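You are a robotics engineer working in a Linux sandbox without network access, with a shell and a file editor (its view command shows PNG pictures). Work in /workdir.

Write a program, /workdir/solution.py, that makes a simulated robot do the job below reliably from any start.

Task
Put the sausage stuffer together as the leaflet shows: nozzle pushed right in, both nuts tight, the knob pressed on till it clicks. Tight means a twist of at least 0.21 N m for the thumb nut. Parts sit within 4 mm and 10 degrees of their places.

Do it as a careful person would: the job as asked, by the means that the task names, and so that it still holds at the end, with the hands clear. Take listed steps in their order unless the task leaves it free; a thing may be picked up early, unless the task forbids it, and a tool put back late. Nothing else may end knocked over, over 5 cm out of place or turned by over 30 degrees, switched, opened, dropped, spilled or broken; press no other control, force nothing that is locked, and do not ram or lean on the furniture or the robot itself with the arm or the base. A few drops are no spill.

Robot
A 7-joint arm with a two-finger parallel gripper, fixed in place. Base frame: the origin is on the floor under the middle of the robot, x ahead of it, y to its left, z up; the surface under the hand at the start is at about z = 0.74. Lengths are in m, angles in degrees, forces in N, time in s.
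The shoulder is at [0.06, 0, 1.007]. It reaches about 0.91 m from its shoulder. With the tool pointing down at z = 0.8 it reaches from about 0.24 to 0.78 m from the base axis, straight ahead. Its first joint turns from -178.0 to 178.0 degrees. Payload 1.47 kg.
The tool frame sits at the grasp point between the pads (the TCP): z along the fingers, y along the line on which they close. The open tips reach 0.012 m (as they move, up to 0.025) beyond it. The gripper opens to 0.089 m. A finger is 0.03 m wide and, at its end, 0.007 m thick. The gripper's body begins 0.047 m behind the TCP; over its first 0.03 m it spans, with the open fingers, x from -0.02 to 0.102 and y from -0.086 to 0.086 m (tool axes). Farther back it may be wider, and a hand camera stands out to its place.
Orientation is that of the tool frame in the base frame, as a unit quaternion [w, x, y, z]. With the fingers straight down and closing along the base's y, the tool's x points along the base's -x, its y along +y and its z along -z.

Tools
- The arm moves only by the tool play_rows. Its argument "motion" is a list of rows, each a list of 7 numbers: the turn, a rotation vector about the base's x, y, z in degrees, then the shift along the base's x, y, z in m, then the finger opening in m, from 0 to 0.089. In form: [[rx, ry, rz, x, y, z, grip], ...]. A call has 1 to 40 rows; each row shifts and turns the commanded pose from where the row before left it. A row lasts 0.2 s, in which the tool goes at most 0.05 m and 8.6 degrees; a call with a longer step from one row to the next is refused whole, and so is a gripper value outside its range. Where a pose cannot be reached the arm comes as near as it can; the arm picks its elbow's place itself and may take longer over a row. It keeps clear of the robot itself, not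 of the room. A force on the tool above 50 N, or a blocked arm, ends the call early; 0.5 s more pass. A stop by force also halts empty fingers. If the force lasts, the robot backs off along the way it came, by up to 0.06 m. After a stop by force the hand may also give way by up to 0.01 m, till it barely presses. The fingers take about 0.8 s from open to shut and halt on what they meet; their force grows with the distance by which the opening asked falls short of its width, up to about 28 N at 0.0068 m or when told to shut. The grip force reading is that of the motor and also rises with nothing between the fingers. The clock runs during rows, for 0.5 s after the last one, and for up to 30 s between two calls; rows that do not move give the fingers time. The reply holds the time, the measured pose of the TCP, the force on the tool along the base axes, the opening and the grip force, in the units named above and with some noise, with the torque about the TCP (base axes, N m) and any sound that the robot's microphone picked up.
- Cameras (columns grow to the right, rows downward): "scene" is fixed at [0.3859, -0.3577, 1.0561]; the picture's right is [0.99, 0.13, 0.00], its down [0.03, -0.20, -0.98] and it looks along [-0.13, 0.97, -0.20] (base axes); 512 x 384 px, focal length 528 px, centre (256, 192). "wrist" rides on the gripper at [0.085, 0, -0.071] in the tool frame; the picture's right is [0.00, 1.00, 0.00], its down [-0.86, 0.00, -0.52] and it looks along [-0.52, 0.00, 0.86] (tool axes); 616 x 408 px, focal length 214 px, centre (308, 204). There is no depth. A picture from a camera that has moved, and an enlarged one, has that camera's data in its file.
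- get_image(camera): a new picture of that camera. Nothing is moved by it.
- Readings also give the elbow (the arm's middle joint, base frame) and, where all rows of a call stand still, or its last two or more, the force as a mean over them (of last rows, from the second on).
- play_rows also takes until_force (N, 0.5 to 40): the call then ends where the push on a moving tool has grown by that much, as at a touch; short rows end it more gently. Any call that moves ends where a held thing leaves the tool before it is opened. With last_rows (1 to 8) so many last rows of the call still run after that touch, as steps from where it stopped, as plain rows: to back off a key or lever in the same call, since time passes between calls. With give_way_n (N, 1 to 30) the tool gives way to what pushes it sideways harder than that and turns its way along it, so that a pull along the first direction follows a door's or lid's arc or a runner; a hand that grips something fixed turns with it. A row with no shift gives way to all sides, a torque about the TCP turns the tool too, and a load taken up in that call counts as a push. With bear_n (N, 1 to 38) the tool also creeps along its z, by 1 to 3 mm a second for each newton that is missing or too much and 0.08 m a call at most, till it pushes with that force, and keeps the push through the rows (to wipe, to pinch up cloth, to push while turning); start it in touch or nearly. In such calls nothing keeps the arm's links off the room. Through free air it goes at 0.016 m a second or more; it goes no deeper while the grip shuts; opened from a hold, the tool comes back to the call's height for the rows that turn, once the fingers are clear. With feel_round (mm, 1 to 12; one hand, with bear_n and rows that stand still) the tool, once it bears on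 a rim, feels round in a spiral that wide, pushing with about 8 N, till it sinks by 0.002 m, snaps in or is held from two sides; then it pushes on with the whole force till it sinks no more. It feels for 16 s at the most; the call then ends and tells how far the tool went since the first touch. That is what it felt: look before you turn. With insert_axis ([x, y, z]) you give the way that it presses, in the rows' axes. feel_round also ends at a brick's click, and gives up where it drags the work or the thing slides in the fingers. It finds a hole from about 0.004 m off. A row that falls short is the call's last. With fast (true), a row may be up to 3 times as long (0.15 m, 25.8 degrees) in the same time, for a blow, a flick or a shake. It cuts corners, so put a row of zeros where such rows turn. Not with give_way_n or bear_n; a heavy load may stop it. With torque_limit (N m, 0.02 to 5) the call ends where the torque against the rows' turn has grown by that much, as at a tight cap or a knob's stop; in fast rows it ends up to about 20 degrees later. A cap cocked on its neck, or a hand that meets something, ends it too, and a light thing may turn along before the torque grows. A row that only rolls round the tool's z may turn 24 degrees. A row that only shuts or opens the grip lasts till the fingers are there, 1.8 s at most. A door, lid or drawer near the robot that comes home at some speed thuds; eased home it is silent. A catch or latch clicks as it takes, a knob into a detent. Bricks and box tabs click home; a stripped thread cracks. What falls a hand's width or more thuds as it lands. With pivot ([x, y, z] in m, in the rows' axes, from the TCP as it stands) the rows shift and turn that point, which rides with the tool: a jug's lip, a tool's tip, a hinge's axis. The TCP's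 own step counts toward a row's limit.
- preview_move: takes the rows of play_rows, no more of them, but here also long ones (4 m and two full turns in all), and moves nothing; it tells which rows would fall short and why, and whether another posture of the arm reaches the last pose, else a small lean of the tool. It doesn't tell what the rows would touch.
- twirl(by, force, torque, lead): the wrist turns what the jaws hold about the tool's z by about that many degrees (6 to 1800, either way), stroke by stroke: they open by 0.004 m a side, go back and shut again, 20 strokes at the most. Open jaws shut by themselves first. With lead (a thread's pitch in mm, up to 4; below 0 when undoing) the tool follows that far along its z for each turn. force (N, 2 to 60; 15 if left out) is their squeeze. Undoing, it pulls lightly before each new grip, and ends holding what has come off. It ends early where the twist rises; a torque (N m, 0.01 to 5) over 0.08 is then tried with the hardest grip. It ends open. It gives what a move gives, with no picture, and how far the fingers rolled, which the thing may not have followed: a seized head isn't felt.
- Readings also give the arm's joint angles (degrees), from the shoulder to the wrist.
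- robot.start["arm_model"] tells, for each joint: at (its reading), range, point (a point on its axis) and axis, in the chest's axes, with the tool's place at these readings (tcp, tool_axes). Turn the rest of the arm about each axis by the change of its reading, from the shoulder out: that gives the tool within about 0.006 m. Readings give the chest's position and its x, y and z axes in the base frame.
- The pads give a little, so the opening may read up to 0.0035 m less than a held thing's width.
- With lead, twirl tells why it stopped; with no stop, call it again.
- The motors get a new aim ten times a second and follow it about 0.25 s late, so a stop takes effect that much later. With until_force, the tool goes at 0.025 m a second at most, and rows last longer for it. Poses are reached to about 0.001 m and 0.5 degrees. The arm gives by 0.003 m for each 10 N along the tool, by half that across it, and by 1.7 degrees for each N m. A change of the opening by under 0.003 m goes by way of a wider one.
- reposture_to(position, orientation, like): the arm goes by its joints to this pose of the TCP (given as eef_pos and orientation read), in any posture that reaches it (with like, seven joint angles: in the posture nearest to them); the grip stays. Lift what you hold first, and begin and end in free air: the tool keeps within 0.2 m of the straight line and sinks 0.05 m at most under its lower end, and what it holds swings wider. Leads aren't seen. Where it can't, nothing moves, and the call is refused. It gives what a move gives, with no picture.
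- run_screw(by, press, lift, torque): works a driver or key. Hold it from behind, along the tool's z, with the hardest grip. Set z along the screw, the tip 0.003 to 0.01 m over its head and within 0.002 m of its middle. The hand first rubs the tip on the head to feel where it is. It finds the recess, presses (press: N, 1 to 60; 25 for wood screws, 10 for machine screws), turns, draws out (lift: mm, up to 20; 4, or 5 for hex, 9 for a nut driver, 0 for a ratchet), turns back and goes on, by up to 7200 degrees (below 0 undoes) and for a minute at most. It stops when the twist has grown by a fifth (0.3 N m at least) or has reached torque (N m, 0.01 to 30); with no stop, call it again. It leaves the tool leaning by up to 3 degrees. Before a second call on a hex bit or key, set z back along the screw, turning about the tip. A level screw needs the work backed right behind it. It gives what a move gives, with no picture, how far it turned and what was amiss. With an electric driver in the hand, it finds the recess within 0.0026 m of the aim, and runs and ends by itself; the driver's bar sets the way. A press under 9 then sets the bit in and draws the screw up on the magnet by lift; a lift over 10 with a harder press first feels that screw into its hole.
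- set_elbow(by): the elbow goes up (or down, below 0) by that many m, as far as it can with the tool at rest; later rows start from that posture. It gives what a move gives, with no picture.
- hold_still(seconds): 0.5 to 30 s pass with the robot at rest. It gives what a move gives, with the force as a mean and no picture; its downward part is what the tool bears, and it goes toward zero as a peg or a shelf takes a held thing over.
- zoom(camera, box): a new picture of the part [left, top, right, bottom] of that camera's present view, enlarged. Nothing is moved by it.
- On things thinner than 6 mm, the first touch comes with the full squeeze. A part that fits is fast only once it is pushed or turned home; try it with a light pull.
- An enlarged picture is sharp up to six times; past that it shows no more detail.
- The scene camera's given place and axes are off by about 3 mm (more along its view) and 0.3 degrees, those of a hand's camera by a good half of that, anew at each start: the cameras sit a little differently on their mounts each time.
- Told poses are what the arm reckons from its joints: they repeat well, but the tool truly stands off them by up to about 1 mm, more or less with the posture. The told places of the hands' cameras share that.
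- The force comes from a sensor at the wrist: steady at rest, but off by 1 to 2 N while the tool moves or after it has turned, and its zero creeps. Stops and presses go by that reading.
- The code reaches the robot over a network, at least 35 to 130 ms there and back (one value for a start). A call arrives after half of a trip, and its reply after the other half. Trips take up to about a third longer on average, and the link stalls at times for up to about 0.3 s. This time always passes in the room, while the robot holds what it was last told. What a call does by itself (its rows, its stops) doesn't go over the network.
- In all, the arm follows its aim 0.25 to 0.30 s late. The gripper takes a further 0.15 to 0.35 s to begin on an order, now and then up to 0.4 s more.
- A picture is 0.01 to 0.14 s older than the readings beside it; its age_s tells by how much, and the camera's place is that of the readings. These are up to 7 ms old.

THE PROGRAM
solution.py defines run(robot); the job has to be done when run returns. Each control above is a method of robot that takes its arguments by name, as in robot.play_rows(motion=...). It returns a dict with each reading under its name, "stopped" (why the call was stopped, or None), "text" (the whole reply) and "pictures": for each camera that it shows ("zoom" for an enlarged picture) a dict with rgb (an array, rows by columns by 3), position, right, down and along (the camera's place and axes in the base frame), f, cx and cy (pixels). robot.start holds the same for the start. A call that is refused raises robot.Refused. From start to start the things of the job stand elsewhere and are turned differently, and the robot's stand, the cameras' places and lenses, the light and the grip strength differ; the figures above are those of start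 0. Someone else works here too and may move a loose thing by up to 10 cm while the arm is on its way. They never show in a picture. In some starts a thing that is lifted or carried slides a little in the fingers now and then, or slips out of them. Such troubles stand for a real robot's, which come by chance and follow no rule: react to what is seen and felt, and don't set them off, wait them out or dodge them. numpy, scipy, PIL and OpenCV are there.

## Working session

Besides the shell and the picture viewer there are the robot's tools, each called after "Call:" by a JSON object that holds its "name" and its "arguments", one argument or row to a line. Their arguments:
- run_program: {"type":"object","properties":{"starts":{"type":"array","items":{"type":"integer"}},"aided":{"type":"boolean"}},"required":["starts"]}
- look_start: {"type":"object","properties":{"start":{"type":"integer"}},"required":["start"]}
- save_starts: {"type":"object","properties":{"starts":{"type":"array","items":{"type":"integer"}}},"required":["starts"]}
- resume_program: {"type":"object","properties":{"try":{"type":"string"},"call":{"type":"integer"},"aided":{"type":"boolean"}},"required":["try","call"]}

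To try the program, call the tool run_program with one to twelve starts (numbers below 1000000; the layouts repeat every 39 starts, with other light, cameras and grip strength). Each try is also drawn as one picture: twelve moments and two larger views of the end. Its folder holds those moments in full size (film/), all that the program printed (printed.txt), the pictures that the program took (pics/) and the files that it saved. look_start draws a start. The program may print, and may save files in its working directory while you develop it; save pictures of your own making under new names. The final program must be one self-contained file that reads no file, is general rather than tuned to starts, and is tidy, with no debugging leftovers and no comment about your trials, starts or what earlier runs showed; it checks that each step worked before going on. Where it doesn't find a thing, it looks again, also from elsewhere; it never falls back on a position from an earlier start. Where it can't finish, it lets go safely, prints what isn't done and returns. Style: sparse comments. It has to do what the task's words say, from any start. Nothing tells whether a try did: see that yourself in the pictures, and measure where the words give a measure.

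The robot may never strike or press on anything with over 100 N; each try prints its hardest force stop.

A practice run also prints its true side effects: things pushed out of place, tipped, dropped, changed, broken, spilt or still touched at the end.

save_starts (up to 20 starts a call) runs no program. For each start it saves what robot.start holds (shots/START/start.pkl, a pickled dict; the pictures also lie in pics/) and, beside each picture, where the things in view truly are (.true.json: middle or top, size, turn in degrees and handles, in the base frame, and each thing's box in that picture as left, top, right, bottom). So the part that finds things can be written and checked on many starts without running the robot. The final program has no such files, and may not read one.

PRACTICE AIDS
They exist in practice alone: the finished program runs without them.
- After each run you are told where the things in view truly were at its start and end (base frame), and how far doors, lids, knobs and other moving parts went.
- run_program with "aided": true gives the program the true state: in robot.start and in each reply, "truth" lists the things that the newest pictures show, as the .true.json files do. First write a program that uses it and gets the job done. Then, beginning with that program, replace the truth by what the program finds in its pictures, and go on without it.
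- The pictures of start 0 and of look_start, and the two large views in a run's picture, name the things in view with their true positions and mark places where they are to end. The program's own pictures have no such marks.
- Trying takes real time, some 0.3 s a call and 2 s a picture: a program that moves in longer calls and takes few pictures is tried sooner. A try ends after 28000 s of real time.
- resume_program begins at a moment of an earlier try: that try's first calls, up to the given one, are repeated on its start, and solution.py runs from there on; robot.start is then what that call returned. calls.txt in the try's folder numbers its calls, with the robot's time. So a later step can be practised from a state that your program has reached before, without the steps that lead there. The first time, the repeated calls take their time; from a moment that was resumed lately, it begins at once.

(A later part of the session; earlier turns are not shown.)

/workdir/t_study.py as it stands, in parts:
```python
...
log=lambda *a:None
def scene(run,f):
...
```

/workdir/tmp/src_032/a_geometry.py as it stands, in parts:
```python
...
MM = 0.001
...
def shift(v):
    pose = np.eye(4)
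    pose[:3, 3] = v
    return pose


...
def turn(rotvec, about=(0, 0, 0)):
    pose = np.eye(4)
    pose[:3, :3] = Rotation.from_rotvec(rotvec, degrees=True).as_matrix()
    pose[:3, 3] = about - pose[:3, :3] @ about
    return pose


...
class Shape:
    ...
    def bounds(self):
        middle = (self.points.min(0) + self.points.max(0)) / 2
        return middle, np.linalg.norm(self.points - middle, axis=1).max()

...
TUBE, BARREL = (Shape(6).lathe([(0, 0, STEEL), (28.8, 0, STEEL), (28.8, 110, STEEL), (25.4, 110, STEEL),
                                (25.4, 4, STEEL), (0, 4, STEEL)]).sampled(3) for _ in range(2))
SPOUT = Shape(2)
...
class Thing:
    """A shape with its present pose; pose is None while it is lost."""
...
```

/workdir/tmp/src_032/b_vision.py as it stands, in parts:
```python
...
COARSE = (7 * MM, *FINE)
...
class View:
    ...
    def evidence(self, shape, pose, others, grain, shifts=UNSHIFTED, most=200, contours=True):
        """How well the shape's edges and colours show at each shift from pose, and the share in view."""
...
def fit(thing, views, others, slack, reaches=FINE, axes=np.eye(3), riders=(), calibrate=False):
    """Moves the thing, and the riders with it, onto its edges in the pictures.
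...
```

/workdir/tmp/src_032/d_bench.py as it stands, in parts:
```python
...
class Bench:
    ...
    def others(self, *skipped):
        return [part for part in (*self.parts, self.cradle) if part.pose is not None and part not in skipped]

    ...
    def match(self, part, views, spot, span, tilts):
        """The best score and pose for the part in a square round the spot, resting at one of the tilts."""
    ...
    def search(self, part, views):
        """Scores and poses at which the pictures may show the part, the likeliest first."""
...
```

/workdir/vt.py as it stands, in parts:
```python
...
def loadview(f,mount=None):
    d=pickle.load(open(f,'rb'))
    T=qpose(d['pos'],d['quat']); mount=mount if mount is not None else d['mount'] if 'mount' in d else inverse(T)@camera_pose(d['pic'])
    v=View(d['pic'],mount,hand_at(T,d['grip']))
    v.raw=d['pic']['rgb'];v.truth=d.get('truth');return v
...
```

```bash
cd /workdir; cat src/b_vision.py; cat tmp/t5.py; cat vt.py
```

```text
# ---------------------------------------------------------------- pictures

FINE = (3 * MM, 1.5 * MM, 0.8 * MM)
COARSE = (7 * MM, *FINE)
UNSHIFTED = np.zeros((1, 3))


def ramp(value, zero, one):
    return np.clip((value - zero) / (one - zero), 0, 1)


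def camera_pose(picture):
    pose = shift(picture['position'])
    pose[:3, :3] = Rotation.from_matrix(np.c_[picture['right'], picture['down'], picture['along']]).as_matrix()
    return pose


class View:
    """One picture with its camera. mount is the camera's pose in the tool frame."""
    BINS = 8

    def __init__(self, picture, mount, hand):
        self.rgb = picture['rgb'].astype(np.float32)
        self.mount, self.hand = mount, hand
        self.f, self.middle = picture['f'], np.array([picture['cx'], picture['cy']])
        self.size = np.array(self.rgb.shape[1::-1])
        red, green, blue = cv2.blur(self.rgb, (5, 5)).transpose(2, 0, 1)
        board = (blue > 1.6 * red + 5) & (blue > 1.15 * green)
        self.rgb /= np.percentile(blue[board], 60) if board.mean() > 0.02 else 140
        self._levels, self._maps = {}, {}

    @property
    def pose(self):
        return self.hand.pose @ self.mount

    @property
    def eye(self):
        return self.pose[:3, 3]

    def project(self, points):
        local = apply(inverse(self.pose), points)
        depth = np.maximum(local[..., 2], 1e-3)
        return self.middle + self.f * local[..., :2] / depth[..., None], depth

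    def shows(self, points, others):
        """Which points lie in the picture, clear of the hand and the other things."""
        pixels, _ = self.project(points)
        seen = ((pixels > 3) & (pixels < self.size - 3)).all(1)
        if seen.any():
            middle = points[seen].mean(0)
            extent = np.linalg.norm(points[seen] - middle, axis=1).max()
            way = self.eye - middle
            for other in [self.hand, *others]:
                share = np.clip((other.centre - middle) @ way / (way @ way), 0, 1)
                if np.linalg.norm(middle + share * way - other.centre) < other.radius + extent:
                    margin = 0.7 * MM if other is self.hand else -0.1 * MM
                    seen[seen] = ~blocked(other.solids, points[seen], self.eye, margin)
        return seen

    def level(self, grain, depth):
        """The number of halvings after which a pixel is about grain wide at this depth."""
        return int(np.clip(np.round(np.log2(grain * self.f / depth)), 0, 4))

    def image(self, level):
        if level not in self._levels:
            small = cv2.resize(self.rgb, None, fx=0.5 ** level, fy=0.5 ** level, interpolation=cv2.INTER_AREA)
            self._levels[level] = cv2.GaussianBlur(small, (0, 0), 0.7)
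        return self._levels[level]

    def maps(self, level):
        """Per pixel, from 0 to 1: an edge in each of BINS directions, then each colour."""
        if level not in self._maps:
            image = self.image(level)
            gx, gy = (cv2.Sobel(np.sqrt(image + 0.02), cv2.CV_32F, *order) / 8 for order in ((1, 0), (0, 1)))
            slopes = [np.linalg.norm(gx * np.cos(a) + gy * np.sin(a), axis=2)
                      for a in np.arange(self.BINS, dtype=np.float32) * np.pi / self.BINS]
            steepest = cv2.dilate(np.max(slopes, 0), np.ones((5, 5)))
            edges = [ramp(slopes[i] - slopes[i - self.BINS // 2], 0.004, 0.022) * ramp(slopes[i] / (steepest + 1e-6), 0.15, 0.6)
                     for i in range(self.BINS)]
            r, g, b = image.transpose(2, 0, 1)
            top, low = image.max(2), image.min(2)
            red = ramp((r - np.maximum(g, b)) / (top + 0.1), 0.1, 0.28)
            yellow = ramp((np.minimum(r, g) - b) / (top + 0.1), 0.14, 0.3) * ramp(g / (r + 0.01), 0.45, 0.6)
            blue = ramp((b - r) / (top + 0.1), 0.25, 0.42)
            plain = (1 - red) * (1 - yellow) * (1 - blue)
            colours = [red * (1 - yellow), yellow, plain * ramp(top, 0.95, 0.72), plain * ramp(low, 0.45, 0.75),
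                       0.6 + 0.4 * plain, plain, blue]
            self._maps[level] = np.array(edges + colours, np.float32)
        return self._maps[level]

    def read(self, level, layers, points):
        maps = self.maps(level)
        pixels = (self.project(points)[0] * 0.5 ** level).astype(int)
        return maps[layers, pixels[..., 1].clip(0, maps.shape[1] - 1), pixels[..., 0].clip(0, maps.shape[2] - 1)]

    def edge_points(self, shape, pose, others, contours=False, most=900):
        """The shape's visible edge points, their normals in the picture, and the share in view."""
        rows = shape.outline(apply(inverse(pose), self.eye))
        rows = thin(rows[rows[:, 6] > 0] if contours else rows, most)
        points, tangents = apply(pose, rows[:, :3]), rows[:, 3:6] @ pose[:3, :3].T
        seen = self.shows(points, others)
        points, tangents = points[seen], tangents[seen]
        along = unit(self.project(points + tangents * 1e-4)[0] - self.project(points)[0])
        return points, along[:, ::-1] * [1, -1], seen.sum() / max(len(seen), 1)

    def edge_offsets(self, points, normals, reach):
        """How far along its normal the picture's edge lies from each point, and how clear it is."""
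        pixels, depth = self.project(points)
        level = self.level(reach / 5, np.median(depth))
        step = np.maximum(reach / 5 * self.f / depth * 0.5 ** level, 0.45)
        steps = np.arange(-8, 9)
        line = pixels[:, None] * 0.5 ** level - 0.5 + (normals * step[:, None])[:, None] * steps[:, None]
        aside = (normals[:, ::-1] * [1, -1] * step[:, None])[:, None]
        profile = sum(cv2.remap(self.image(level), (line + k * aside).astype(np.float32), None, cv2.INTER_LINEAR,
                                borderMode=cv2.BORDER_REPLICATE) for k in (-1.5, 0, 1.5)) / 3
        profile = np.sqrt(profile + 0.02)
        slope = np.linalg.norm(profile[:, 2:] - profile[:, :-2], axis=2) / (2 * step[:, None])
        left, here, right = slope[:, :-2], slope[:, 1:-1], slope[:, 2:]
        merit = np.sqrt(here) * np.exp(-(steps[2:-2] / 6) ** 2) * ((here >= left) & (here > right))
        best = np.arange(len(points)), merit.argmax(1)
        fine = 0.5 * (left[best] - right[best]) / np.minimum(left[best] - 2 * here[best] + right[best], -1e-9)
        offset = (steps[2:-2][best[1]] + fine.clip(-1, 1)) * step * 2 ** level * depth / self.f
        return offset, ramp(here[best], 0.004, 0.025) * (merit[best] > 0)

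    def evidence(self, shape, pose, others, grain, shifts=UNSHIFTED, most=200, contours=True):
        """How well the shape's edges and colours show at each shift from pose, and the share in view."""
        points, normals, share = self.edge_points(shape, pose, others, contours, most)
        face = shape.face(apply(inverse(pose), self.eye), max(50, most // 2))
        spots = apply(pose, face[:, :3])
        seen = self.shows(spots, others)
        if len(points) < 6 or seen.sum() < 2:
            return np.zeros(len(shifts)), np.zeros(len(shifts)), 0
        level = self.level(grain, np.median(self.project(points)[1]))
        bins = np.round(bearing(normals) / 180 * self.BINS).astype(int) % self.BINS
        edges = self.read(level, bins, points + shifts[:, None])
        colours = self.read(level, self.BINS + face[seen, 3].astype(int), spots[seen] + shifts[:, None])
        return edges.mean(1), colours.mean(1), share


def likeness(shape, pose, views, others, grain, shifts=UNSHIFTED, most=90, contours=True):
    """How well the pictures show the shape at each shift from pose (0 to 1), and how much is in view."""
    total, shares = np.zeros(len(shifts)), [1e-9]
    for view in views:
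        distance = view.project(apply(pose, shape.bounds[0]))[1]
        edges, colours, share = view.evidence(shape, pose, others, max(grain, 0.006 * distance), shifts, most, contours)
        total += share * edges * colours
        shares.append(share)
    return total / sum(shares), max(shares)


def fit(thing, views, others, slack, reaches=FINE, axes=np.eye(3), riders=(), calibrate=False):
    """Moves the thing, and the riders with it, onto its edges in the pictures.

    slack: how far it may be off, as turns (degrees) about and shifts along the three axes.
    With calibrate, the mount of the pictures' camera is fitted too.
    """
    slack = np.r_[np.radians(slack[:3]), slack[3:], np.array([0.005] * 3 + [0.003] * 3) * calibrate]
    group, moved = [thing, *riders], np.zeros(12)
    for reach in np.repeat(reaches, 2):
        rows, offsets, weights = [], [], []
        for view, member in product(views, group):
            hiders = [other for other in {*others, *group} if other is not member]
            points, normals, _ = view.edge_points(member.shape, member.pose, hiders)
            if len(points) < 6:
                continue
            offset, clear = view.edge_offsets(points, normals, reach)
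            local = apply(inverse(view.pose), points)
            push = np.c_[normals, -(normals * local[:, :2]).sum(1) / local[:, 2]]
            world = push @ view.pose[:3, :3].T
            rows.append(np.c_[np.cross(points - thing.centre, world) @ axes, world @ axes, -np.cross(local, push), -push])
            offsets.append(offset)
            weights.append(clear / (0.6 * MM + local[:, 2] / view.f) ** 2)
        if not rows:
            return
        rows, offsets, weights = np.concatenate(rows) * slack, np.concatenate(offsets), np.concatenate(weights)
        step = np.zeros(12)
        for _ in range(5):
            weighted = rows.T * weights / (1 + ((offsets - rows @ step) / (reach / 3)) ** 2)
            step = np.linalg.solve(weighted @ rows + np.eye(12), weighted @ offsets - moved)
        moved += step
        spin, slide, camera_spin, camera_slide = (step * slack).reshape(4, 3)
        motion = shift(axes @ slide) @ turn(np.degrees(axes @ spin), thing.centre)
        for member in group:
            member.pose = motion @ member.pose
        if calibrate:
            views[0].mount[:] = views[0].mount @ shift(camera_slide) @ turn(np.degrees(camera_spin))


class Imprint:
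    """The edges of a held part just where a picture showed them, by which to follow it if it slides."""
    DROPS = sorted(range(-12, 40, 3), key=abs)
    TURNS = [(0, twist) for twist in (0, 6, -6)] + [(pitch, 0) for pitch in (6, -6, 12, -12, 18, -18, 25, -25)]

    def __init__(self, part, view, others):
        points, normals, _ = view.edge_points(part.shape, part.pose, others)
        across = normals @ view.pose[:3, :2].T
        for reach in FINE[1:]:
            offsets, clear = view.edge_offsets(points, normals, reach)
            points = points + across * offsets[:, None]
        tangents = np.cross(across, view.pose[:3, 2]) @ part.pose[:3, :3]
        self.rows = np.c_[apply(inverse(part.pose), points), tangents, clear][clear > 0.6]
        self.bounds, self.solids = part.shape.bounds, part.shape.solids

    def outline(self, _eye):
        return self.rows

    def support(self, pose, view, others):
        """The share of the edges in view that the picture shows at this pose; None if most are hidden."""
        points, normals, share = view.edge_points(self, pose, others)
        if len(points) < 6 or share < 0.5:
            return None
        offsets, clear = view.edge_offsets(points, normals, FINE[-1])
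        near = abs(offsets) < 0.2 * MM + 0.0012 * view.project(points)[1]
        return np.average(near & (clear > 0.2), weights=normals[:, 1] ** 2 + 0.05)

    def track(self, pose, view, others):
        """The part's pose, changed only if the picture clearly shows it elsewhere."""
        support, tool, best = self.support(pose, view, others), view.hand.pose, pose
        if support is None or support > 0.6:
            return pose
        needed = max(support + 0.2, 0.66)
        for (pitch, twist), drop in product(self.TURNS, self.DROPS):
            motion = shift(-Z * drop * MM) @ turn(tool[:3, 1] * pitch + tool[:3, 2] * twist, tool[:3, 3])
            guess = Thing('held', self, motion @ pose)
            fit(guess, [view], others, (1, 6, 4, 3 * MM, 0.4 * MM, 4 * MM), axes=tool[:3, :3])
            support = self.support(guess.pose, view, others) or 0
            gripped = apply(guess.pose, self.rows[:, :3])[:, 2].max() > view.hand.points[:, 2].min() - 2 * MM
            if gripped and support > needed:
                needed, best = support + 0.02, guess.pose
        return best
from vt import *
D='runs/032_start129'; ims=[]
for ns in ((19,21),(38,),(58,60)):
    vs=[loadview(f'{D}/v{n:03d}.pkl') for n in ns]
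    t=[t for t in vs[-1].truth if 'barrel' in t['name']][0]
    pose=shift(t['centre'])@turn(Z*t['yaw'])@shift(-BARREL.bounds[0])
    tube=Thing('t',TUBE,pose); fit(tube,vs,[],ON_BENCH,COARSE)
    print(ns,np.round(difference(pose,tube.pose)[1]*1000,1), np.round(difference(pose,tube.pose)[0],1))
    for spin in range(-32,33,4):
        p=tube.pose@turn(Z*spin)
        print('  ',spin,*['| e%.2f c%.2f s%.2f  e%.2f'%(*[float(np.ravel(x)[0]) for x in v.evidence(SPOUT,p,[tube],0.7*MM)], v.evidence(SPOUT,p,[tube],1.5*MM)[0][0]) for v in vs])
    for v in vs: ims.append(draw(v,[Thing('b',BARREL,tube.pose)],1.2))
mont(ims,'tmp/a.png',3)
# offline helpers
import pickle,glob,json,time,sys
src=''.join(open(f).read() for f in sorted(glob.glob('/workdir/src/[a-y]_*.py')))
exec(compile(src,'core','exec'))
from PIL import Image
from mont import mont
def qpose(p,q):
    T=shift(p);T[:3,:3]=Rotation.from_quat([*q[1:],q[0]]).as_matrix();return T
def loadview(f,mount=None):
    d=pickle.load(open(f,'rb'))
    T=qpose(d['pos'],d['quat']); mount=mount if mount is not None else d['mount'] if 'mount' in d else inverse(T)@camera_pose(d['pic'])
    v=View(d['pic'],mount,hand_at(T,d['grip']))
    v.raw=d['pic']['rgb'];v.truth=d.get('truth');return v
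SH={'frame':FRAME,'barrel':BARREL,'nozzle':NOZZLE,'piston':PISTON,'crossbar':CROSSBAR,'nut':NUT,'ring':RING,'knob':KNOB,'board':BOARD}
def from_truth(t):
    n=t['name'].split()[-1]
    if n not in SH: return None
    th=Thing(n,SH[n]); R=turn(Z*t['yaw'])
    if n=='nozzle': R=R@turn(X*90)
    elif t['tilt']>5: R=R@turn(X*t['tilt'])
    th.pose=shift(t['centre'])@R@shift(-th.middle)
    if n=='board': th.pose[2,3]=BOARD_TOP
    elif t['tilt']<5: th.pose[2,3]=t['foot_top_z'][0]
    return th
def draw(v,things,scale=2,hand=False,col=(0,255,0)):
    im=cv2.resize(v.raw,None,fx=scale,fy=scale,interpolation=cv2.INTER_CUBIC)
    for t in things:
        if t.pose is None: continue
        p,n,_=v.edge_points(t.shape,t.pose,[o for o in things if o is not t and o.pose is not None and o.name!='board'])
        for u in v.project(p)[0]: cv2.circle(im,tuple(int(x) for x in (u*scale-0.5)*8),6,col,-1,cv2.LINE_AA,3)
    if hand:
        h=v.hand; r=h.shape.outline(apply(inverse(h.pose),v.eye))
        u,d=v.project(apply(h.pose,r[:,:3]))
        for w in u[d>0.01]: cv2.circle(im,tuple(int(x) for x in w*scale),2,(255,0,255),-1)
    return Image.fromarray(im)
```

```bash
cd /workdir; cat src/a_geometry.py; cat src/z_dev.py; cat t_spin4.py; ls runs | tail -60
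```

```text
"""Assembles the sausage stuffer: barrel, nozzle, piston, crossbar, two nuts, stop ring, knob.

Parts are found by matching their shapes to the cameras' pictures. Poses are 4 x 4 matrices in
the base frame; lengths are in metres, except for the shapes, which are drawn in millimetres.
"""
import re
from contextlib import suppress
from functools import cached_property, lru_cache
from itertools import islice, product
from typing import NamedTuple

import cv2
import numpy as np
from scipy.spatial.transform import Rotation

MM = 0.001
X, Y, Z = np.eye(3)
TABLE_TOP = 0.74
BOARD_TOP = 0.754
RED, YELLOW, BLACK, WHITE, STEEL, GREY, BLUE = range(7)


# ---------------------------------------------------------------- geometry

def unit(v):
    return v / (np.linalg.norm(v, axis=-1, keepdims=True) + 1e-12)


def wrap(angle):
    return (angle + 180) % 360 - 180


def bearing(v):
    return np.degrees(np.arctan2(v[..., 1], v[..., 0]))


def angle_between(a, b):
    return np.degrees(np.arccos(np.clip((unit(a) * unit(b)).sum(-1), -1, 1)))


def shift(v):
    pose = np.eye(4)
    pose[:3, 3] = v
    return pose


def raised(pose, by):
    return shift(Z * by) @ pose


def turn(rotvec, about=(0, 0, 0)):
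    pose = np.eye(4)
    pose[:3, :3] = Rotation.from_rotvec(rotvec, degrees=True).as_matrix()
    pose[:3, 3] = about - pose[:3, :3] @ about
    return pose


def inverse(pose):
    return np.linalg.inv(pose)


def swing(a, b):
    """The smallest turn that takes direction a to direction b."""
    return turn(unit(np.cross(a, b)) * angle_between(a, b))


def apply(pose, points):
    return points @ pose[:3, :3].T + pose[:3, 3]


def difference(a, b):
    """Rotation vector (degrees) and shift that lead from pose a to pose b."""
    spin = Rotation.from_matrix(b[:3, :3] @ a[:3, :3].T).as_rotvec(degrees=True)
    return spin, b[:3, 3] - a[:3, 3]


def turn_between(a, b):
    """The angle between the orientations of poses."""
    return np.degrees(np.arccos(np.clip(((a * b)[..., :3, :3].sum((-1, -2)) - 1) / 2, -1, 1)))


def spread(length, spacing):
    count = max(1, int(np.ceil(length / spacing)))
    return (np.arange(count) + 0.5) / count


def thin(rows, most):
    return rows if len(rows) <= most else rows[np.linspace(0, len(rows) - 1, most).astype(int)]


def crossing(solids, points, ways, margin):
    """Where the lines points + t * ways enter and leave each convex solid, grown by margin."""
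    depth = solids[..., :3] @ points.T + solids[..., 3:] - margin
    rate = solids[..., :3] @ np.atleast_2d(ways).T
    rate = np.where(np.abs(rate) < 1e-9, 1e-9, rate)
    t = -depth / rate
    return np.where(rate < 0, t, -np.inf).max(1), np.where(rate > 0, t, np.inf).min(1)


def blocked(solids, points, eye, margin):
    if not len(solids) or not len(points):
        return np.zeros(len(points), bool)
    enter, leave = crossing(solids, points, eye - points, margin)
    return ((np.maximum(enter, 0) < leave) & (leave < 1)).any(0)


class Shape:
    """A rigid body as convex solids, sharp edges and coloured surface points."""
    SIDES = 12

    def __init__(self, spacing=4):
        self.spacing = spacing
        self.solids = np.zeros((0, self.SIDES + 2, 4))
        self.edges = np.zeros((0, 4, 3))     # point, tangent, normals of the two faces
        self.flanks = np.zeros((0, 9))       # centre, axis, radius, normal (outward, along)
        self.skin = np.zeros((0, 7))         # point, normal, colour

    def _solid(self, planes, at):
        planes = np.array(planes, float) * [1, 1, 1, MM]
        planes = np.resize(planes, (self.SIDES + 2, 4)) @ inverse(at)
        self.solids = np.concatenate([self.solids, planes[None]])

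    def _edge(self, points, tangents, first, second, at):
        rows = np.stack(np.broadcast_arrays(points * MM, tangents, first, second), 1) @ at[:3, :3].T
        rows[:, 0] += at[:3, 3]
        self.edges = np.concatenate([self.edges, rows])

    def _patch(self, points, normals, colour, at):
        normals = np.broadcast_to(normals, points.shape) @ at[:3, :3].T
        rows = np.c_[apply(at, points * MM), normals, np.full(len(points), colour)]
        self.skin = np.concatenate([self.skin, rows])

    def _spokes(self, radius, gap=0):
        share = spread(max(2 * np.pi * radius, 14 * self.spacing), self.spacing)
        angle = np.radians(-90 + gap + share * (360 - 2 * gap))
        return np.c_[np.cos(angle), np.sin(angle), 0 * angle]

    def lathe(self, profile, at=np.eye(4), gap=0):
        """A turned body. profile: (radius, height, colour) round its section, anticlockwise."""
        corners = np.array([corner[:2] for corner in profile], float)
        steps = np.roll(corners, -1, 0) - corners
        normals = unit(steps[:, ::-1] * [1, -1])
        for i, ((r, z), (dr, dz), (nr, nz)) in enumerate(zip(corners, steps, normals)):
            if r > 0:
                out = self._spokes(r, gap)
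                before = out * normals[i - 1, 0] + Z * normals[i - 1, 1]
                self._edge(out * r + Z * z, np.cross(Z, out), before, out * nr + Z * nz, at)
            if dz < 0:
                continue
            for share in spread(np.hypot(dr, dz), self.spacing):
                radius, height = r + share * dr, z + share * dz
                out = self._spokes(radius, gap)
                self._patch(out * radius + Z * height, out * nr + Z * nz, profile[i][2], at)
                if dz > 2 and not gap:
                    row = np.r_[apply(at, Z * height * MM), at[:3, 2], radius * MM, nr, nz]
                    self.flanks = np.concatenate([self.flanks, row[None]])
            if dz > 0:
                reach = (nr * r + nz * z) - nr * r * (1 - np.cos(np.pi / self.SIDES))
                sides = [(nr * np.cos(a), nr * np.sin(a), nz, -reach)
                         for a in np.arange(self.SIDES) * 2 * np.pi / self.SIDES]
                self._solid(sides + [(0, 0, -1, z), (0, 0, 1, -z - dz)], at)
        return self

    def block(self, low, high, colour, at=np.eye(4)):
        low, high = np.minimum(low, high), np.maximum(low, high)
        size, axes = high - low, np.eye(3)
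        self._solid([(*-axes[i], low[i]) for i in range(3)] + [(*axes[i], -high[i]) for i in range(3)], at)
        for i, j, k in ((0, 1, 2), (1, 2, 0), (2, 0, 1)):
            line = low + np.outer(spread(size[i], self.spacing), axes[i] * size[i])
            sheet = (line[:, None] + np.outer(spread(size[j], self.spacing), axes[j] * size[j])).reshape(-1, 3)
            for a in (0, 1):
                self._patch(sheet + a * axes[k] * size[k], axes[k] * (2 * a - 1), colour, at)
                for b in (0, 1):
                    points = line + a * axes[k] * size[k] + b * axes[j] * size[j]
                    self._edge(points, axes[i], axes[k] * (2 * a - 1), axes[j] * (2 * b - 1), at)
        return self

    def sampled(self, spacing):
        self.spacing = spacing
        return self

    def hole(self, x, radius, heights):
        out = self._spokes(radius)
        for height, facing in zip(heights, (-Z, Z)):
            self._edge(out * radius + X * x + Z * height, np.cross(Z, out), facing, -out, np.eye(4))
        self.skin = self.skin[np.hypot(self.skin[:, 0] / MM - x, self.skin[:, 1] / MM) > radius + 1]
        return self

    @cached_property
    def points(self):
        return np.concatenate([self.edges[:, 0], self.skin[:, :3]])

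    @cached_property
    def bounds(self):
        middle = (self.points.min(0) + self.points.max(0)) / 2
        return middle, np.linalg.norm(self.points - middle, axis=1).max()

    def outline(self, eye):
        """Edge points facing the eye, as rows: point, tangent, whether it lies on a contour."""
        facing = np.einsum('nij,nj->ni', self.edges[:, 2:], eye - self.edges[:, 0]) > 0
        rows = [np.c_[self.edges[:, 0], self.edges[:, 1], ~facing.all(1)][facing.any(1)]]
        centre, axis = self.flanks[:, :3], self.flanks[:, 3:6]
        radius, nr, nz = self.flanks[:, 6:].T[:, :, None]
        height = ((eye - centre) * axis).sum(1, keepdims=True)
        across = eye - centre - height * axis
        cosine = (nr * radius - nz * height) / (nr * np.linalg.norm(across, axis=1, keepdims=True) + 1e-9)
        for side in (-1, 1):
            out = cosine * unit(across) + side * np.sqrt(np.maximum(1 - cosine ** 2, 0)) * np.cross(axis, unit(across))
            found = np.c_[centre + radius * out, nr * axis - nz * out, np.ones(len(out))]
            rows.append(found[np.abs(cosine[:, 0]) < 1])
        rows = np.concatenate(rows)
        return rows[~blocked(self.solids, rows[:, :3], eye, -0.15 * MM)]

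    def face(self, eye, most):
        """Some surface points that the eye sees, as rows: point, colour."""
        toward = (self.skin[:, 3:6] * unit(eye - self.skin[:, :3])).sum(1)
        rows = thin(self.skin[toward > 0.3], most)
        return rows[~blocked(self.solids, rows[:, :3], eye, -0.15 * MM)][:, [0, 1, 2, 6]]


# ---------------------------------------------------------------- the things

POST_X = 64 * MM
OUTLET = shift(Z * 20 * MM) @ turn(X * 90)

BOARD = Shape(25).block((-440, -150, -14), (440, 150, 0), BLUE)
CRADLE = Shape().block((-18, -17, 4), (18, 1, 15), BLUE).block((-18, -17, 71), (18, 1, 82), BLUE)
COLLAR = [(31, 14, RED), (36, 14, RED), (36, 27.5, RED), (31, 27.5, RED)]
COLLAR_BACK = Shape(1.5).lathe(COLLAR, gap=158)
FRAME = Shape(11).block((-89.7, -49.8, 0), (89.7, 49.8, 11.5), RED).sampled(5).lathe(COLLAR, gap=29)
for post_x in (-POST_X, POST_X):
    FRAME.lathe([(0, 14, STEEL), (7, 14, STEEL), (7, 125, STEEL), (4, 125, STEEL), (4, 151, STEEL),
                 (3, 153, STEEL), (0, 153, STEEL)], shift(X * post_x))
TUBE, BARREL = (Shape(6).lathe([(0, 0, STEEL), (28.8, 0, STEEL), (28.8, 110, STEEL), (25.4, 110, STEEL),
                                (25.4, 4, STEEL), (0, 4, STEEL)]).sampled(3) for _ in range(2))
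SPOUT = Shape(2)
for body in (BARREL, SPOUT):
    body.lathe([(9.2, 28, GREY), (12, 28, GREY), (12, 51.5, GREY), (9.2, 51.5, GREY)], OUTLET)
NOZZLE = Shape().lathe([(4.5, 0, WHITE), (7.7, 0, WHITE), (7.7, 18, WHITE), (13, 18, WHITE), (13, 24.2, WHITE),
                        (10.2, 24.2, WHITE), (7.5, 87.7, WHITE), (4.5, 87.7, WHITE)])
PISTON = Shape(5).lathe([(0, 0, WHITE), (25.4, 0, STEEL), (25.4, 18, WHITE), (6, 18, STEEL), (6, 154.2, STEEL),
                         (4, 154.2, STEEL), (4, 165.8, STEEL), (3, 167, STEEL), (0, 167, STEEL)])
CROSSBAR = Shape(5).block((-80, -15, 0), (80, 15, 13), RED)
CROSSBAR.hole(-64, 4.7, (0, 13)).hole(0, 7, (0, 13)).hole(64, 4.7, (0, 13))
NUT = Shape(3).lathe([(4.2, 0, YELLOW), (8, 0, YELLOW), (8, 7.5, BLACK), (15, 7.5, BLACK), (15, 18, BLACK),
                      (4.2, 18, BLACK)])
RING = Shape(3).lathe([(6.5, 0, YELLOW), (12, 0, YELLOW), (12, 17.8, YELLOW), (6.5, 17.8, YELLOW)])
KNOB = Shape().lathe([(4.5, 0, WHITE), (10, 0, WHITE), (10, 18, WHITE), (21, 18, WHITE), (21, 28.2, WHITE),
                      (15, 34, WHITE), (0, 34, WHITE)])


def finger_reach(opening):
    """How far the finger tips stand beyond the TCP."""
    return np.sqrt(0.055 ** 2 - (opening / 2 - 0.009) ** 2) - 0.030


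@lru_cache(maxsize=None)
def hand_shape(opening_mm):
    half, tip = opening_mm / 2, finger_reach(opening_mm * MM) / MM
    hand = Shape(9)
    for side in (-1, 1):
        hand.block((-15, side * half, tip - 40), (15, side * (half + 8), tip), BLACK)
        hand.block((-16, side * half, tip - 56), (16, side * (half + 20), tip - 34), BLACK)
        hand.block((-16, side * 10, -95), (16, side * max(half + 42, 60), tip - 50), BLACK)
    hand.sampled(20)
    hand.block((-29, -52, -85), (29, 52, -47), WHITE)
    hand.block((-40, -54, -185), (40, 54, -85), WHITE)
    hand.block((-60, -19, -124), (-30, 19, -80), BLACK)
    hand.block((30, -8, -136), (90, 8, -88), BLACK)
    hand.block((72, -16, -106), (113, 16, -63), BLACK)
    hand.block((-55, -55, -290), (55, 55, -185), WHITE)
    return hand


class Thing:
    """A shape with its present pose; pose is None while it is lost."""

    def __init__(self, name, shape, pose=None):
        self.name, self.shape, self.pose = name, shape, pose
        self.middle, self.radius = shape.bounds

    @property
    def centre(self):
        return apply(self.pose, self.middle)

    @property
    def solids(self):
        return self.shape.solids @ inverse(self.pose)

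    @property
    def points(self):
        return apply(self.pose, self.shape.points)

    def gaps(self, points):
        """About how far outside this thing each point lies."""
        solids = self.solids
        return (solids[..., :3] @ points.T + solids[..., 3:]).max(1).min(0)

    def covers(self, points):
        """Whether this thing is in the way if the points go straight up."""
        enter, leave = crossing(self.solids, points, Z, 4 * MM)
        return ((enter > 0) & (enter < leave)).any()


def hand_at(pose, opening):
    return Thing('hand', hand_shape(round(opening / MM)), pose)


# ======== development hooks (not part of the final program)
import pickle as _pk, time as _tm, sys as _sys
from PIL import Image as _Im
_LOG = open('log.txt', 'w', buffering=1)
def log(*a): print(*a, file=_LOG)
_N = [0]; _T0 = _tm.time(); _TRUTH = {}
def _note_truth(r):
    for t in r.get('truth') or []: pass
    if r.get('truth'): _TRUTH['now'] = r['truth']
class _Robot:
    def __init__(s, r):
        s.r = r; s.Refused = r.Refused; s.start = r.start; s.last = r.start; s.n = 0
        _note_truth(r.start)
    def __getattr__(s, name):
        def f(**k):
            r = getattr(s.r, name)(**k); s.n += 1; _note_truth(r)
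            fr = _sys._getframe(1); names = []
            while fr and len(names) < 12:
                names.append(fr.f_code.co_name); fr = fr.f_back
            who = '<'.join([n for n in names if n not in ('call', 'play', '<genexpr>', 'follow', '<listcomp>', 'run', '_run', '<module>', '_run_code', '_run_module_as_main')][:3])
            if name in ('get_image', 'zoom'):
                p = list(r['pictures'].values())[-1] if name == 'get_image' else r['pictures']['zoom']
                _pk.dump(dict(pic=p, pos=s.last['eef_pos'], quat=s.last['orientation'], grip=s.last['grip_width'], truth=r.get('truth'), camera=k['camera'], who=who, mount=_JOB[0].arm.wrist_view.mount.copy()), open(f'v{s.n:03d}.pkl', 'wb'))
                log(f'  #{s.n} pic {k["camera"]} f={p["f"]:.0f} {who}')
            elif 'eef_pos' in r:
                s.last = r
                extra = [l for l in r['text'].split('\n') if l.split(':')[0] not in ('time_s', 'eef_pos', 'orientation', 'contact_force', 'moment', 'grip_width', 'grip_force', 'joint angles', 'elbow', 'chest position', 'chest axes', "joints allow a turn about the tool's z of", 'mean force', 'stops so far') and l != r['stopped'] and l]
                log(f'  #{s.n} {who} t={r["time_s"]:.0f}/{_tm.time()-_T0:.0f} p={r["eef_pos"]} F={r["contact_force"]} g={r["grip_width"]} q={[round(x) for x in r["joint angles"]]}', (r['stopped'] or '')[:70], *extra)
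            return r
        return f
_JOB = []
_init = Job.__init__
def _init2(self, robot): _JOB.append(self); _init(self, robot)
Job.__init__ = _init2
_run = run
def run(robot):
    _run(_Robot(robot))
def report(part, tag):
    if part.pose is None: return log(f'   @ {part.name} {tag} none')
    tr = [t for t in _TRUTH.get('now', []) if t['name'].split()[-1] == part.name.split()[-1]]
    msg = f'   @ {part.name} {tag} c={np.round(part.centre * 1000, 1)} tilt={part.tilt:.1f} yaw={bearing(part.pose[:3, 0]):.1f}'
    if tr:
        t = min(tr, key=lambda t: np.linalg.norm(t['centre'] - part.centre))
        msg += f" ERR={np.round((part.centre - t['centre']) * 1000, 1)} true tilt={t['tilt']} yaw={t['yaw']}"
    log(msg)
from t_spin import *
def one(c):
    run,fs,yaw,old=c; b,tr=scene(run,fs[-1]); vs=[loadview(f) for f in fs]; p=b.barrel; t=tr['stuffer barrel']; t0=time.time()
    sc,p.pose=b.match(p,vs[:2],np.array(t['centre']),10*p.grain,(0,90)); dt=time.time()-t0
    if len(vs)==3:
        fit(p,vs[2:],b.others(p),ON_BENCH,COARSE); b.find_spout(vs,range(-20,21,2)); fit(p,vs[2:],b.others(p),ON_BENCH,FINE[1:])
    return '%d:%.0f(%.2f %.0fs)'%(len(vs),wrap(bearing(p.pose[:3,0])-yaw),sc,dt)
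if __name__=='__main__':
    C=[c for r in sorted(glob.glob('runs/02[25]_*')) for c in cs(r)]
    with mp.Pool(2) as pool: print(' '.join(pool.map(one,C)))
026_start41
026_start42
026_start43
026_start46
026_start48
026_start49
026_start50
026_start51
026_start53
026_start54
027_start51
028_start51
029_start80
029_start82
029_start83
029_start84
029_start85
029_start86
029_start87
029_start88
029_start89
029_start90
029_start92
029_start93
030_start100
030_start101
030_start102
030_start103
030_start78
030_start81
030_start90
030_start93
030_start94
030_start95
030_start98
030_start99
031_start117
031_start120
031_start122
031_start125
031_start128
031_start131
031_start134
031_start137
031_start79
031_start91
031_start96
031_start97
032_start118
032_start119
032_start121
032_start123
032_start124
032_start125
032_start126
032_start127
032_start129
032_start130
032_start131
032_start132
```

```bash
cd /workdir; cat t_spin.py; grep -n "barrel\|pic" runs/032_start129/log.txt | head -60
```

```text
from t_study import *
def cs(run):
    pics=[]; out=[]; cur=None
    for l in open(run+'/log.txt'):
        m=re.match(r'\s+#(\d+) pic ',l)
        if m: pics.append(f'{run}/v{int(m[1]):03d}.pkl')
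        m=re.search(r'@ barrel (\w+).*tilt=(\S+) yaw=(\S+) ERR=\[(.*)\] true tilt=(\S+) yaw=(\S+)',l)
        if m and float(m[5])<3 and max(abs(float(x)) for x in m[4].split())<5:
            if m[1]=='studied': cur=pics[-2:]; out.append((run,cur,float(m[6]),float(m[3])))
            if m[1]=='refit' and cur: out.append((run,cur+pics[-1:],float(m[6]),float(m[3]))); cur=None
    return out
def prep(c):
    run,fs,yaw,old=c; b,tr=scene(run,fs[-1]); vs=[loadview(f) for f in fs]; p=b.barrel
    t=tr['stuffer barrel']; bulk=Thing('t',TUBE,shift([*t['centre'][:2],t['foot_top_z'][0]])@turn(Z*yaw))
    fit(bulk,vs[-1:] if len(vs)==3 else vs,b.others(p),(0,0,0,.006,.006,0),COARSE)
    return b,vs,p,bulk
def parts(shape,pose,view,others,grain):
    points, normals, share = view.edge_points(shape, pose, others, True, 200)
    face = shape.face(apply(inverse(pose), view.eye), 150); spots = apply(pose, face[:, :3]); seen = view.shows(spots, others)
    if len(points)<6 or seen.sum()<2: return 0,0,0,0
    depth = np.median(view.project(points)[1]); level = view.level(grain, depth)
    bins = np.round(bearing(normals) / 180 * View.BINS).astype(int) % View.BINS
    return share,view.read(level,bins,points).mean(),view.read(level,8+STEEL,spots[seen]).mean(),view.read(level,8+BLUE,spots[seen]).mean()
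def one(c):
    b,vs,p,bulk=prep(c); sp=np.arange(-180,180,1.5)
    return np.array([[[parts(SPOUT,bulk.pose@turn(Z*s),v,b.others(p)+[bulk],g) for g in (0.7*MM,1.5*MM)] for v in vs] for s in sp])
if __name__=='__main__':
    C=[c for r in sorted(glob.glob('runs/02[25]_*')) for c in cs(r)]
    with mp.Pool(2) as pool: R=pool.map(one,C)
    pickle.dump((C,R),open('tmp/spin.pkl','wb')); print(len(C))
1:STEP barrel in the frame
4:  #3 pic wrist f=214 look<find_frame<locate
6:  #5 pic wrist f=396 look<views_round<find_frame
8:  #7 pic wrist f=672 look<views_round<find_frame
10:  #9 pic wrist f=395 look<views_round<find_frame
13:  #11 pic wrist f=318 look<locate<attempt
15:  #13 pic wrist f=318 look<locate<attempt
17:  #15 pic wrist f=318 look<locate<attempt
19:   @ barrel candidate 0.51 c=[309.6  -1.8 809. ] tilt=0.0 yaw=-161.4 ERR=[1.6 1.2 0. ] true tilt=0 yaw=-162.0
23:  #19 pic wrist f=512 look<views_round<study
25:  #21 pic wrist f=523 look<views_round<study
26:   @ barrel studied 0.52 c=[305.   -2.4 809. ] tilt=0.0 yaw=-139.6 ERR=[-3.   0.6 -0. ] true tilt=0 yaw=-162.0
29:  #23 pic wrist f=460 look<views_round<study
32:  #26 pic wrist f=396 look<views_round<study
38:  #28 pic wrist f=1286 look<views_round<study
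41:  #31 pic wrist f=1287 look<views_round<study
46:  #33 pic wrist f=1286 look<views_round<study
49:  #36 pic wrist f=1286 look<views_round<study
52:  #38 pic wrist f=577 look<refit<take
53:   @ barrel refit 0.44 moved 1.3 c=[305.6  -3.6 809. ] tilt=0.0 yaw=-137.8 ERR=[-2.4 -0.6 -0. ] true tilt=0 yaw=-162.0
54:  #39 pic wrist f=214 look<check_surroundings<take
58:  #43 pic wrist f=336 look<look_at_load<take
59:   @ barrel gripped, 109 edges c=[305.5  -3.4 809. ] tilt=0.2 yaw=-137.8 ERR=[-2.5 -1.4 -0. ] true tilt=0 yaw=-161.0
61:  #45 pic wrist f=336 look<look_at_load<check_hold
62:   hold barrel 0.93 [-0.  0. -0.] [0. 0. 0.]
63:   @ barrel held c=[305.3  -3.5 839.3] tilt=0.3 yaw=-137.8 ERR=[-2.7 -1.5  0.3] true tilt=0 yaw=-161.0
65:  #47 pic wrist f=330 look<look_at_load<check_hold
66:   hold barrel 0.64 [ 0. -0. -0.] [ 0. -0.  0.]
67:   @ barrel held c=[469.4  40.4 861.8] tilt=0.2 yaw=-89.8 ERR=[ 0.4 -3.6  0.8] true tilt=0 yaw=-113.0
68:  #48 pic wrist f=568 look<insert<carry
73:   short barrel 5.3
76:   short barrel 1.3
77:  #53 pic wrist f=330 look<look_at_load<check_hold
78:   hold barrel 0.77 [-0.1  0.3  4.5] [-0.4  0.1 -1.4]
79:   @ barrel held c=[469.9  38.9 825.9] tilt=1.6 yaw=-90.4 ERR=[-0.1 -3.1  0.9] true tilt=3 yaw=-108.0
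84:  #58 pic wrist f=616 look<views_round<verify
86:  #60 pic wrist f=623 look<views_round<verify
88:   verify barrel [1.4 0.7 0.9] [ 1.2  0.5 -0.1] 0.47
89:   @ barrel verified c=[471.3  39.6 823. ] tilt=1.6 yaw=-89.4 ERR=[ 1.3 -3.4 -2. ] true tilt=3 yaw=-107.0
90:   @ barrel seated c=[471.3  39.4 823. ] tilt=0.0 yaw=-91.2 ERR=[ 1.3 -3.6 -2. ] true tilt=3 yaw=-107.0
94:  #63 pic wrist f=642 look<refit<take
96:  #64 pic wrist f=214 look<check_surroundings<take
100:  #68 pic wrist f=484 look<look_at_load<take
103:  #70 pic wrist f=484 look<look_at_load<check_hold
107:  #72 pic wrist f=485 look<look_at_load<check_hold
110:  #73 pic wrist f=561 look<insert<carry
111:   @ barrel as base c=[471.3  39.5 823. ] tilt=0.0 yaw=-91.2 ERR=[ 1.3 -3.5 -2. ] true tilt=3 yaw=-107.0
119:  #79 pic wrist f=485 look<look_at_load<check_hold
126:  #84 pic wrist f=950 look<views_round<verify
128:  #86 pic wrist f=1066 look<views_round<verify
136:  #91 pic wrist f=618 look<refit<take
138:  #92 pic wrist f=214 look<check_surroundings<take
142:  #96 pic wrist f=430 look<look_at_load<take
145:  #98 pic wrist f=430 look<look_at_load<check_hold
149:  #100 pic wrist f=429 look<look_at_load<check_hold
152:  #101 pic wrist f=551 look<insert<carry
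153:   @ barrel as base c=[471.7  39.5 823. ] tilt=0.0 yaw=-91.2 ERR=[-0.3 -2.5 -2. ] true tilt=3 yaw=-108.0
161:  #107 pic wrist f=429 look<look_at_load<check_hold
169:  #113 pic wrist f=957 look<views_round<verify
171:  #115 pic wrist f=1076 look<views_round<verify
```

```bash
cd /workdir; export OMP_NUM_THREADS=1 PYTHONPATH=.:$PYTHONPATH; cat t_study.py | head -30; cat > t_spin5.py <<'E'
from t_study import *
def cs(run):
    pics=[]; out=[]; cur=None
    for l in open(run+'/log.txt'):
        m=re.match(r'\s+#(\d+) pic ',l)
        if m: pics.append(f'{run}/v{int(m[1]):03d}.pkl')
        m=re.search(r'@ barrel (\w+).*tilt=(\S+) yaw=(\S+) ERR=\[(.*)\] true tilt=(\S+) yaw=(\S+)',l)
        if m and float(m[5])<4 and max(abs(float(x)) for x in m[4].split())<7:
            if m[1]=='studied': cur=pics[-2:]; out.append(('S',run,cur,float(m[6]),float(m[3])))
            if m[1]=='verified': out.append(('V',run,pics[-2:],float(m[6]),float(m[3])))
            if m[1]=='refit' and cur: out.append(('R',run,cur+pics[-1:],float(m[6]),float(m[3]))); cur=None
    return out
def prep(c):
    kind,run,fs,yaw,old=c; b,tr=scene(run,fs[-1]); vs=[loadview(f) for f in fs]; p=b.barrel
    t=tr['stuffer barrel']; pose=shift(t['centre'])@turn(Z*yaw)@shift(-BARREL.bounds[0]); bulk=Thing('t',TUBE,pose)
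    fit(bulk,vs[-1:] if len(vs)==3 else vs,b.others(p),(0,0,0,.006,.006,0),COARSE)
    return b,vs,p,bulk
def one(c):
    b,vs,p,bulk=prep(c); sp=np.arange(-180,180,2); hid=b.others(p)+[bulk]
    out=np.zeros((len(sp),len(vs),2,3,3))
    for i,s in enumerate(sp):
        pose=bulk.pose@turn(Z*s); sh=np.outer([0,-1,1],Z*1.2*MM)
        for j,v in enumerate(vs):
            for k,g in enumerate((0.7*MM,1.5*MM)):
                e,c_,s_=v.evidence(SPOUT,pose,hid,g,sh)
                out[i,j,k]=np.c_[e,c_,[s_]*3]
    return out
if __name__=='__main__':
    C=[c for r in sorted(glob.glob('runs/029_*')+glob.glob('runs/03[012]_*')+glob.glob('runs/02[56]_*')) for c in cs(r)]
    print(len(C),flush=True)
    with mp.Pool(2) as pool: R=pool.map(one,C,1)
    pickle.dump((C,R),open('tmp/spin5.pkl','wb')); print(len(C))
E
time python3 t_spin5.py
```

```text
# replay all study pairs of some runs offline against the truth
from vt import *
import re, multiprocessing as mp
log=lambda *a:None
def scene(run,f):
    b=Bench(); tr={}; fs=[g for g in sorted(glob.glob(f'{run}/v*.pkl'))]
    for g in [g for g in fs if g<=f][-14:]+[f]:
        for t in pickle.load(open(g,'rb'))['truth'] or []: tr[t['name']]=t
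    for g in fs[:8]+fs:
        if g not in fs[:8] and any('blue board' in k for k in tr): break
        for t in pickle.load(open(g,'rb'))['truth'] or []: tr.setdefault(t['name'],t)
    for t in tr.values():
        n=t['name'].split()[-1]
        if 'green' in t['name']: continue
        if n in ('board','frame','piston','barrel','crossbar') and t['tilt']<3: getattr(b,n).pose=from_truth(t).pose
    if b.board.pose is None: b.board.pose=b.frame.pose@shift([0,-0.03,0])
    if b.board.pose[:3,1]@b.board.pose[:3,3]<0: b.board.pose=b.board.pose@turn(Z*180)
    return b,tr
def cases(run):
    pics=[]; out=[]; seen=[]
    for l in open(run+'/log.txt'):
        m=re.match(r'\s+#(\d+) pic .*study',l)
        if m: pics.append(f'{run}/v{int(m[1]):03d}.pkl')
        m=re.match(r'\s+@ (.*) studied (\S+)',l)
        if m: out.append((run,m[1],pics[-2:],m[2]))
    return out
def one(c):
    run,name,fs,old=c; b,tr=scene(run,fs[-1]); vs=[loadview(f) for f in fs]; p=[p for p in b.parts if p.name==name][0]
    # the spot that was looked at
    o=[v.eye for v in vs]; d=[unit(v.pose[:3,:3]@np.r_[(v.size/2-v.middle)/v.f,1]) for v in vs]
238
238
real	2m14.806s
user	4m15.331s
sys	0m3.685s
```

```bash
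cd /workdir; export OMP_NUM_THREADS=1 PYTHONPATH=.:$PYTHONPATH; cat > t_spin6.py <<'E'
import pickle, numpy as np
C,R=pickle.load(open('tmp/spin5.pkl','rb')); sp=np.arange(-180,180,2)
def ev(name,f,step=1):
    bad=[];errs=[];marg=[]
    for c,r in zip(C,R):
        m=f(r); i=m[::step].argmax()*step; e=sp[i]
        good=m[abs(sp)<=4].max(); other=m[abs(sp)>10].max()
        marg.append(other/max(good,1e-6))
        if abs(e)>6: bad.append(f'{c[0]}{c[1][5:].replace("start","")}:{e}')
        else: errs.append(abs(e))
    marg=np.array(marg)
    print(f'{name:22s} bad {len(bad)} mean {np.mean(errs):.2f} >4:{sum(np.array(errs)>=4)} margin p50 {np.median(marg):.2f} p90 {np.percentile(marg,90):.2f} p97 {np.percentile(marg,97):.2f}',' '.join(bad[:12]))
def mk(w,p,shifts=False,floor=0.6):
    def f(r):
        e=(r[...,0]*np.array(w)[:,None]).sum(2); c=(r[...,1]*np.array(w)[:,None]).sum(2); s=r[:,:,0,0,2]
        q=e*c**p
        q=q.max(2) if shifts else q[...,0]
        return (s*q).sum(1)/np.maximum(s.sum(1),floor)
    return f
for w in ((1,0),(0.5,0.5),(0,1)):
    for p in (2,3,4,6):
        for sh in (0,1):
            ev(f'{w} p{p} sh{sh}',mk(w,p,sh))
E
python3 t_spin6.py
```

```text
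(1, 0) p2 sh0          bad 1 mean 0.22 >4:2 margin p50 0.43 p90 0.61 p97 0.71 S032_129:22
(1, 0) p2 sh1          bad 1 mean 0.26 >4:2 margin p50 0.43 p90 0.61 p97 0.73 S032_129:22
(1, 0) p3 sh0          bad 1 mean 0.27 >4:3 margin p50 0.34 p90 0.61 p97 0.74 S032_129:22
(1, 0) p3 sh1          bad 1 mean 0.29 >4:3 margin p50 0.34 p90 0.60 p97 0.71 S032_129:22
(1, 0) p4 sh0          bad 1 mean 0.35 >4:6 margin p50 0.29 p90 0.62 p97 0.77 S032_129:22
(1, 0) p4 sh1          bad 1 mean 0.31 >4:4 margin p50 0.30 p90 0.61 p97 0.71 S032_129:22
(1, 0) p6 sh0          bad 4 mean 0.44 >4:8 margin p50 0.28 p90 0.68 p97 0.87 S029_87:-160 R029_87:-160 V032_118:-146 S032_129:22
(1, 0) p6 sh1          bad 3 mean 0.45 >4:9 margin p50 0.30 p90 0.65 p97 0.86 S029_87:-158 R029_87:-160 S032_129:22
(0.5, 0.5) p2 sh0      bad 9 mean 0.45 >4:9 margin p50 0.49 p90 0.76 p97 0.90 S025_50:-8 S025_50:-8 S026_50:-8 S026_50:-8 R026_50:-8 S029_90:22 S030_90:24 S031_131:8 S032_129:22
(0.5, 0.5) p2 sh1      bad 8 mean 0.49 >4:10 margin p50 0.49 p90 0.74 p97 0.88 S025_50:-8 S026_50:-8 R026_50:-8 S029_90:22 S030_90:24 S031_128:-8 S031_131:8 S032_129:22
(0.5, 0.5) p3 sh0      bad 7 mean 0.49 >4:11 margin p50 0.38 p90 0.74 p97 0.89 S026_50:-8 R026_50:-8 S029_87:-160 S029_90:22 S030_90:24 S031_131:8 S032_129:22
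(0.5, 0.5) p3 sh1      bad 4 mean 0.55 >4:11 margin p50 0.39 p90 0.74 p97 0.87 R026_50:-8 S029_90:22 S030_90:24 S032_129:22
(0.5, 0.5) p4 sh0      bad 7 mean 0.52 >4:11 margin p50 0.34 p90 0.74 p97 0.90 S026_50:-8 R026_50:-8 S029_87:-160 R029_87:-158 S029_90:22 S030_90:24 S032_129:22
(0.5, 0.5) p4 sh1      bad 5 mean 0.57 >4:10 margin p50 0.34 p90 0.74 p97 0.87 S029_87:-158 R029_87:-158 S029_90:22 S030_90:24 S032_129:22
(0.5, 0.5) p6 sh0      bad 7 mean 0.61 >4:12 margin p50 0.32 p90 0.78 p97 0.94 R026_50:-8 S029_87:-160 R029_87:-158 S029_90:22 S030_90:24 V032_118:-146 S032_129:22
(0.5, 0.5) p6 sh1      bad 6 mean 0.68 >4:13 margin p50 0.33 p90 0.75 p97 0.89 S029_87:-158 R029_87:-158 S029_90:22 S030_90:24 V032_118:-146 S032_129:22
(0, 1) p2 sh0          bad 26 mean 0.92 >4:17 margin p50 0.54 p90 0.88 p97 1.04 S025_41:-8 R025_41:-8 R025_46:-8 S025_50:-8 S025_50:-8 S025_51:24 S026_41:-8 S026_50:-8 S026_50:-8 R026_50:-8 S026_51:24 S029_80:-8
(0, 1) p2 sh1          bad 20 mean 1.04 >4:21 margin p50 0.55 p90 0.89 p97 1.07 S025_41:-8 R025_41:-8 S025_51:24 S026_41:-8 S026_50:-8 S026_50:-10 R026_50:-8 S026_51:24 S029_80:-8 S029_87:-160 R029_87:-150 S029_90:22
(0, 1) p3 sh0          bad 22 mean 0.96 >4:19 margin p50 0.44 p90 0.83 p97 1.03 R025_46:-8 S025_50:-8 S025_51:24 S026_41:-8 S026_50:-8 S026_50:-8 R026_50:-8 S026_51:24 S029_80:-8 R029_84:-8 S029_87:-160 R029_87:-150
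(0, 1) p3 sh1          bad 17 mean 1.04 >4:20 margin p50 0.45 p90 0.87 p97 1.03 S025_41:-8 R025_41:-8 S025_51:24 S026_50:-8 S026_50:-8 R026_50:-8 S026_51:24 S029_87:-160 R029_87:-150 S029_90:22 S030_90:24 S031_128:-8
(0, 1) p4 sh0          bad 20 mean 1.00 >4:19 margin p50 0.41 p90 0.83 p97 1.03 R025_46:-8 S025_50:-8 S025_51:24 S026_41:-8 S026_50:-8 S026_50:-8 R026_50:-8 S026_51:24 S029_80:-8 R029_84:-8 S029_87:-160 R029_87:-150
(0, 1) p4 sh1          bad 15 mean 1.07 >4:21 margin p50 0.42 p90 0.84 p97 1.01 S025_51:24 S026_50:-8 S026_50:-8 R026_50:-8 S026_51:24 S029_87:-160 R029_87:-150 S029_90:22 S030_90:24 S031_128:-8 S031_131:8 R032_119:-8
(0, 1) p6 sh0          bad 18 mean 1.02 >4:16 margin p50 0.40 p90 0.85 p97 1.03 R025_46:-8 S025_51:24 S026_50:-8 R026_50:-8 S026_51:24 R029_84:-8 S029_87:-160 R029_87:-150 S029_90:22 S030_90:24 S031_131:8 V031_131:-144
(0, 1) p6 sh1          bad 14 mean 1.06 >4:19 margin p50 0.41 p90 0.87 p97 1.01 S025_51:24 S026_50:-8 R026_50:-8 S026_51:24 S029_87:-160 R029_87:-150 S029_90:22 S030_90:24 S031_131:8 V032_118:-146 R032_119:-8 R032_123:-8
```

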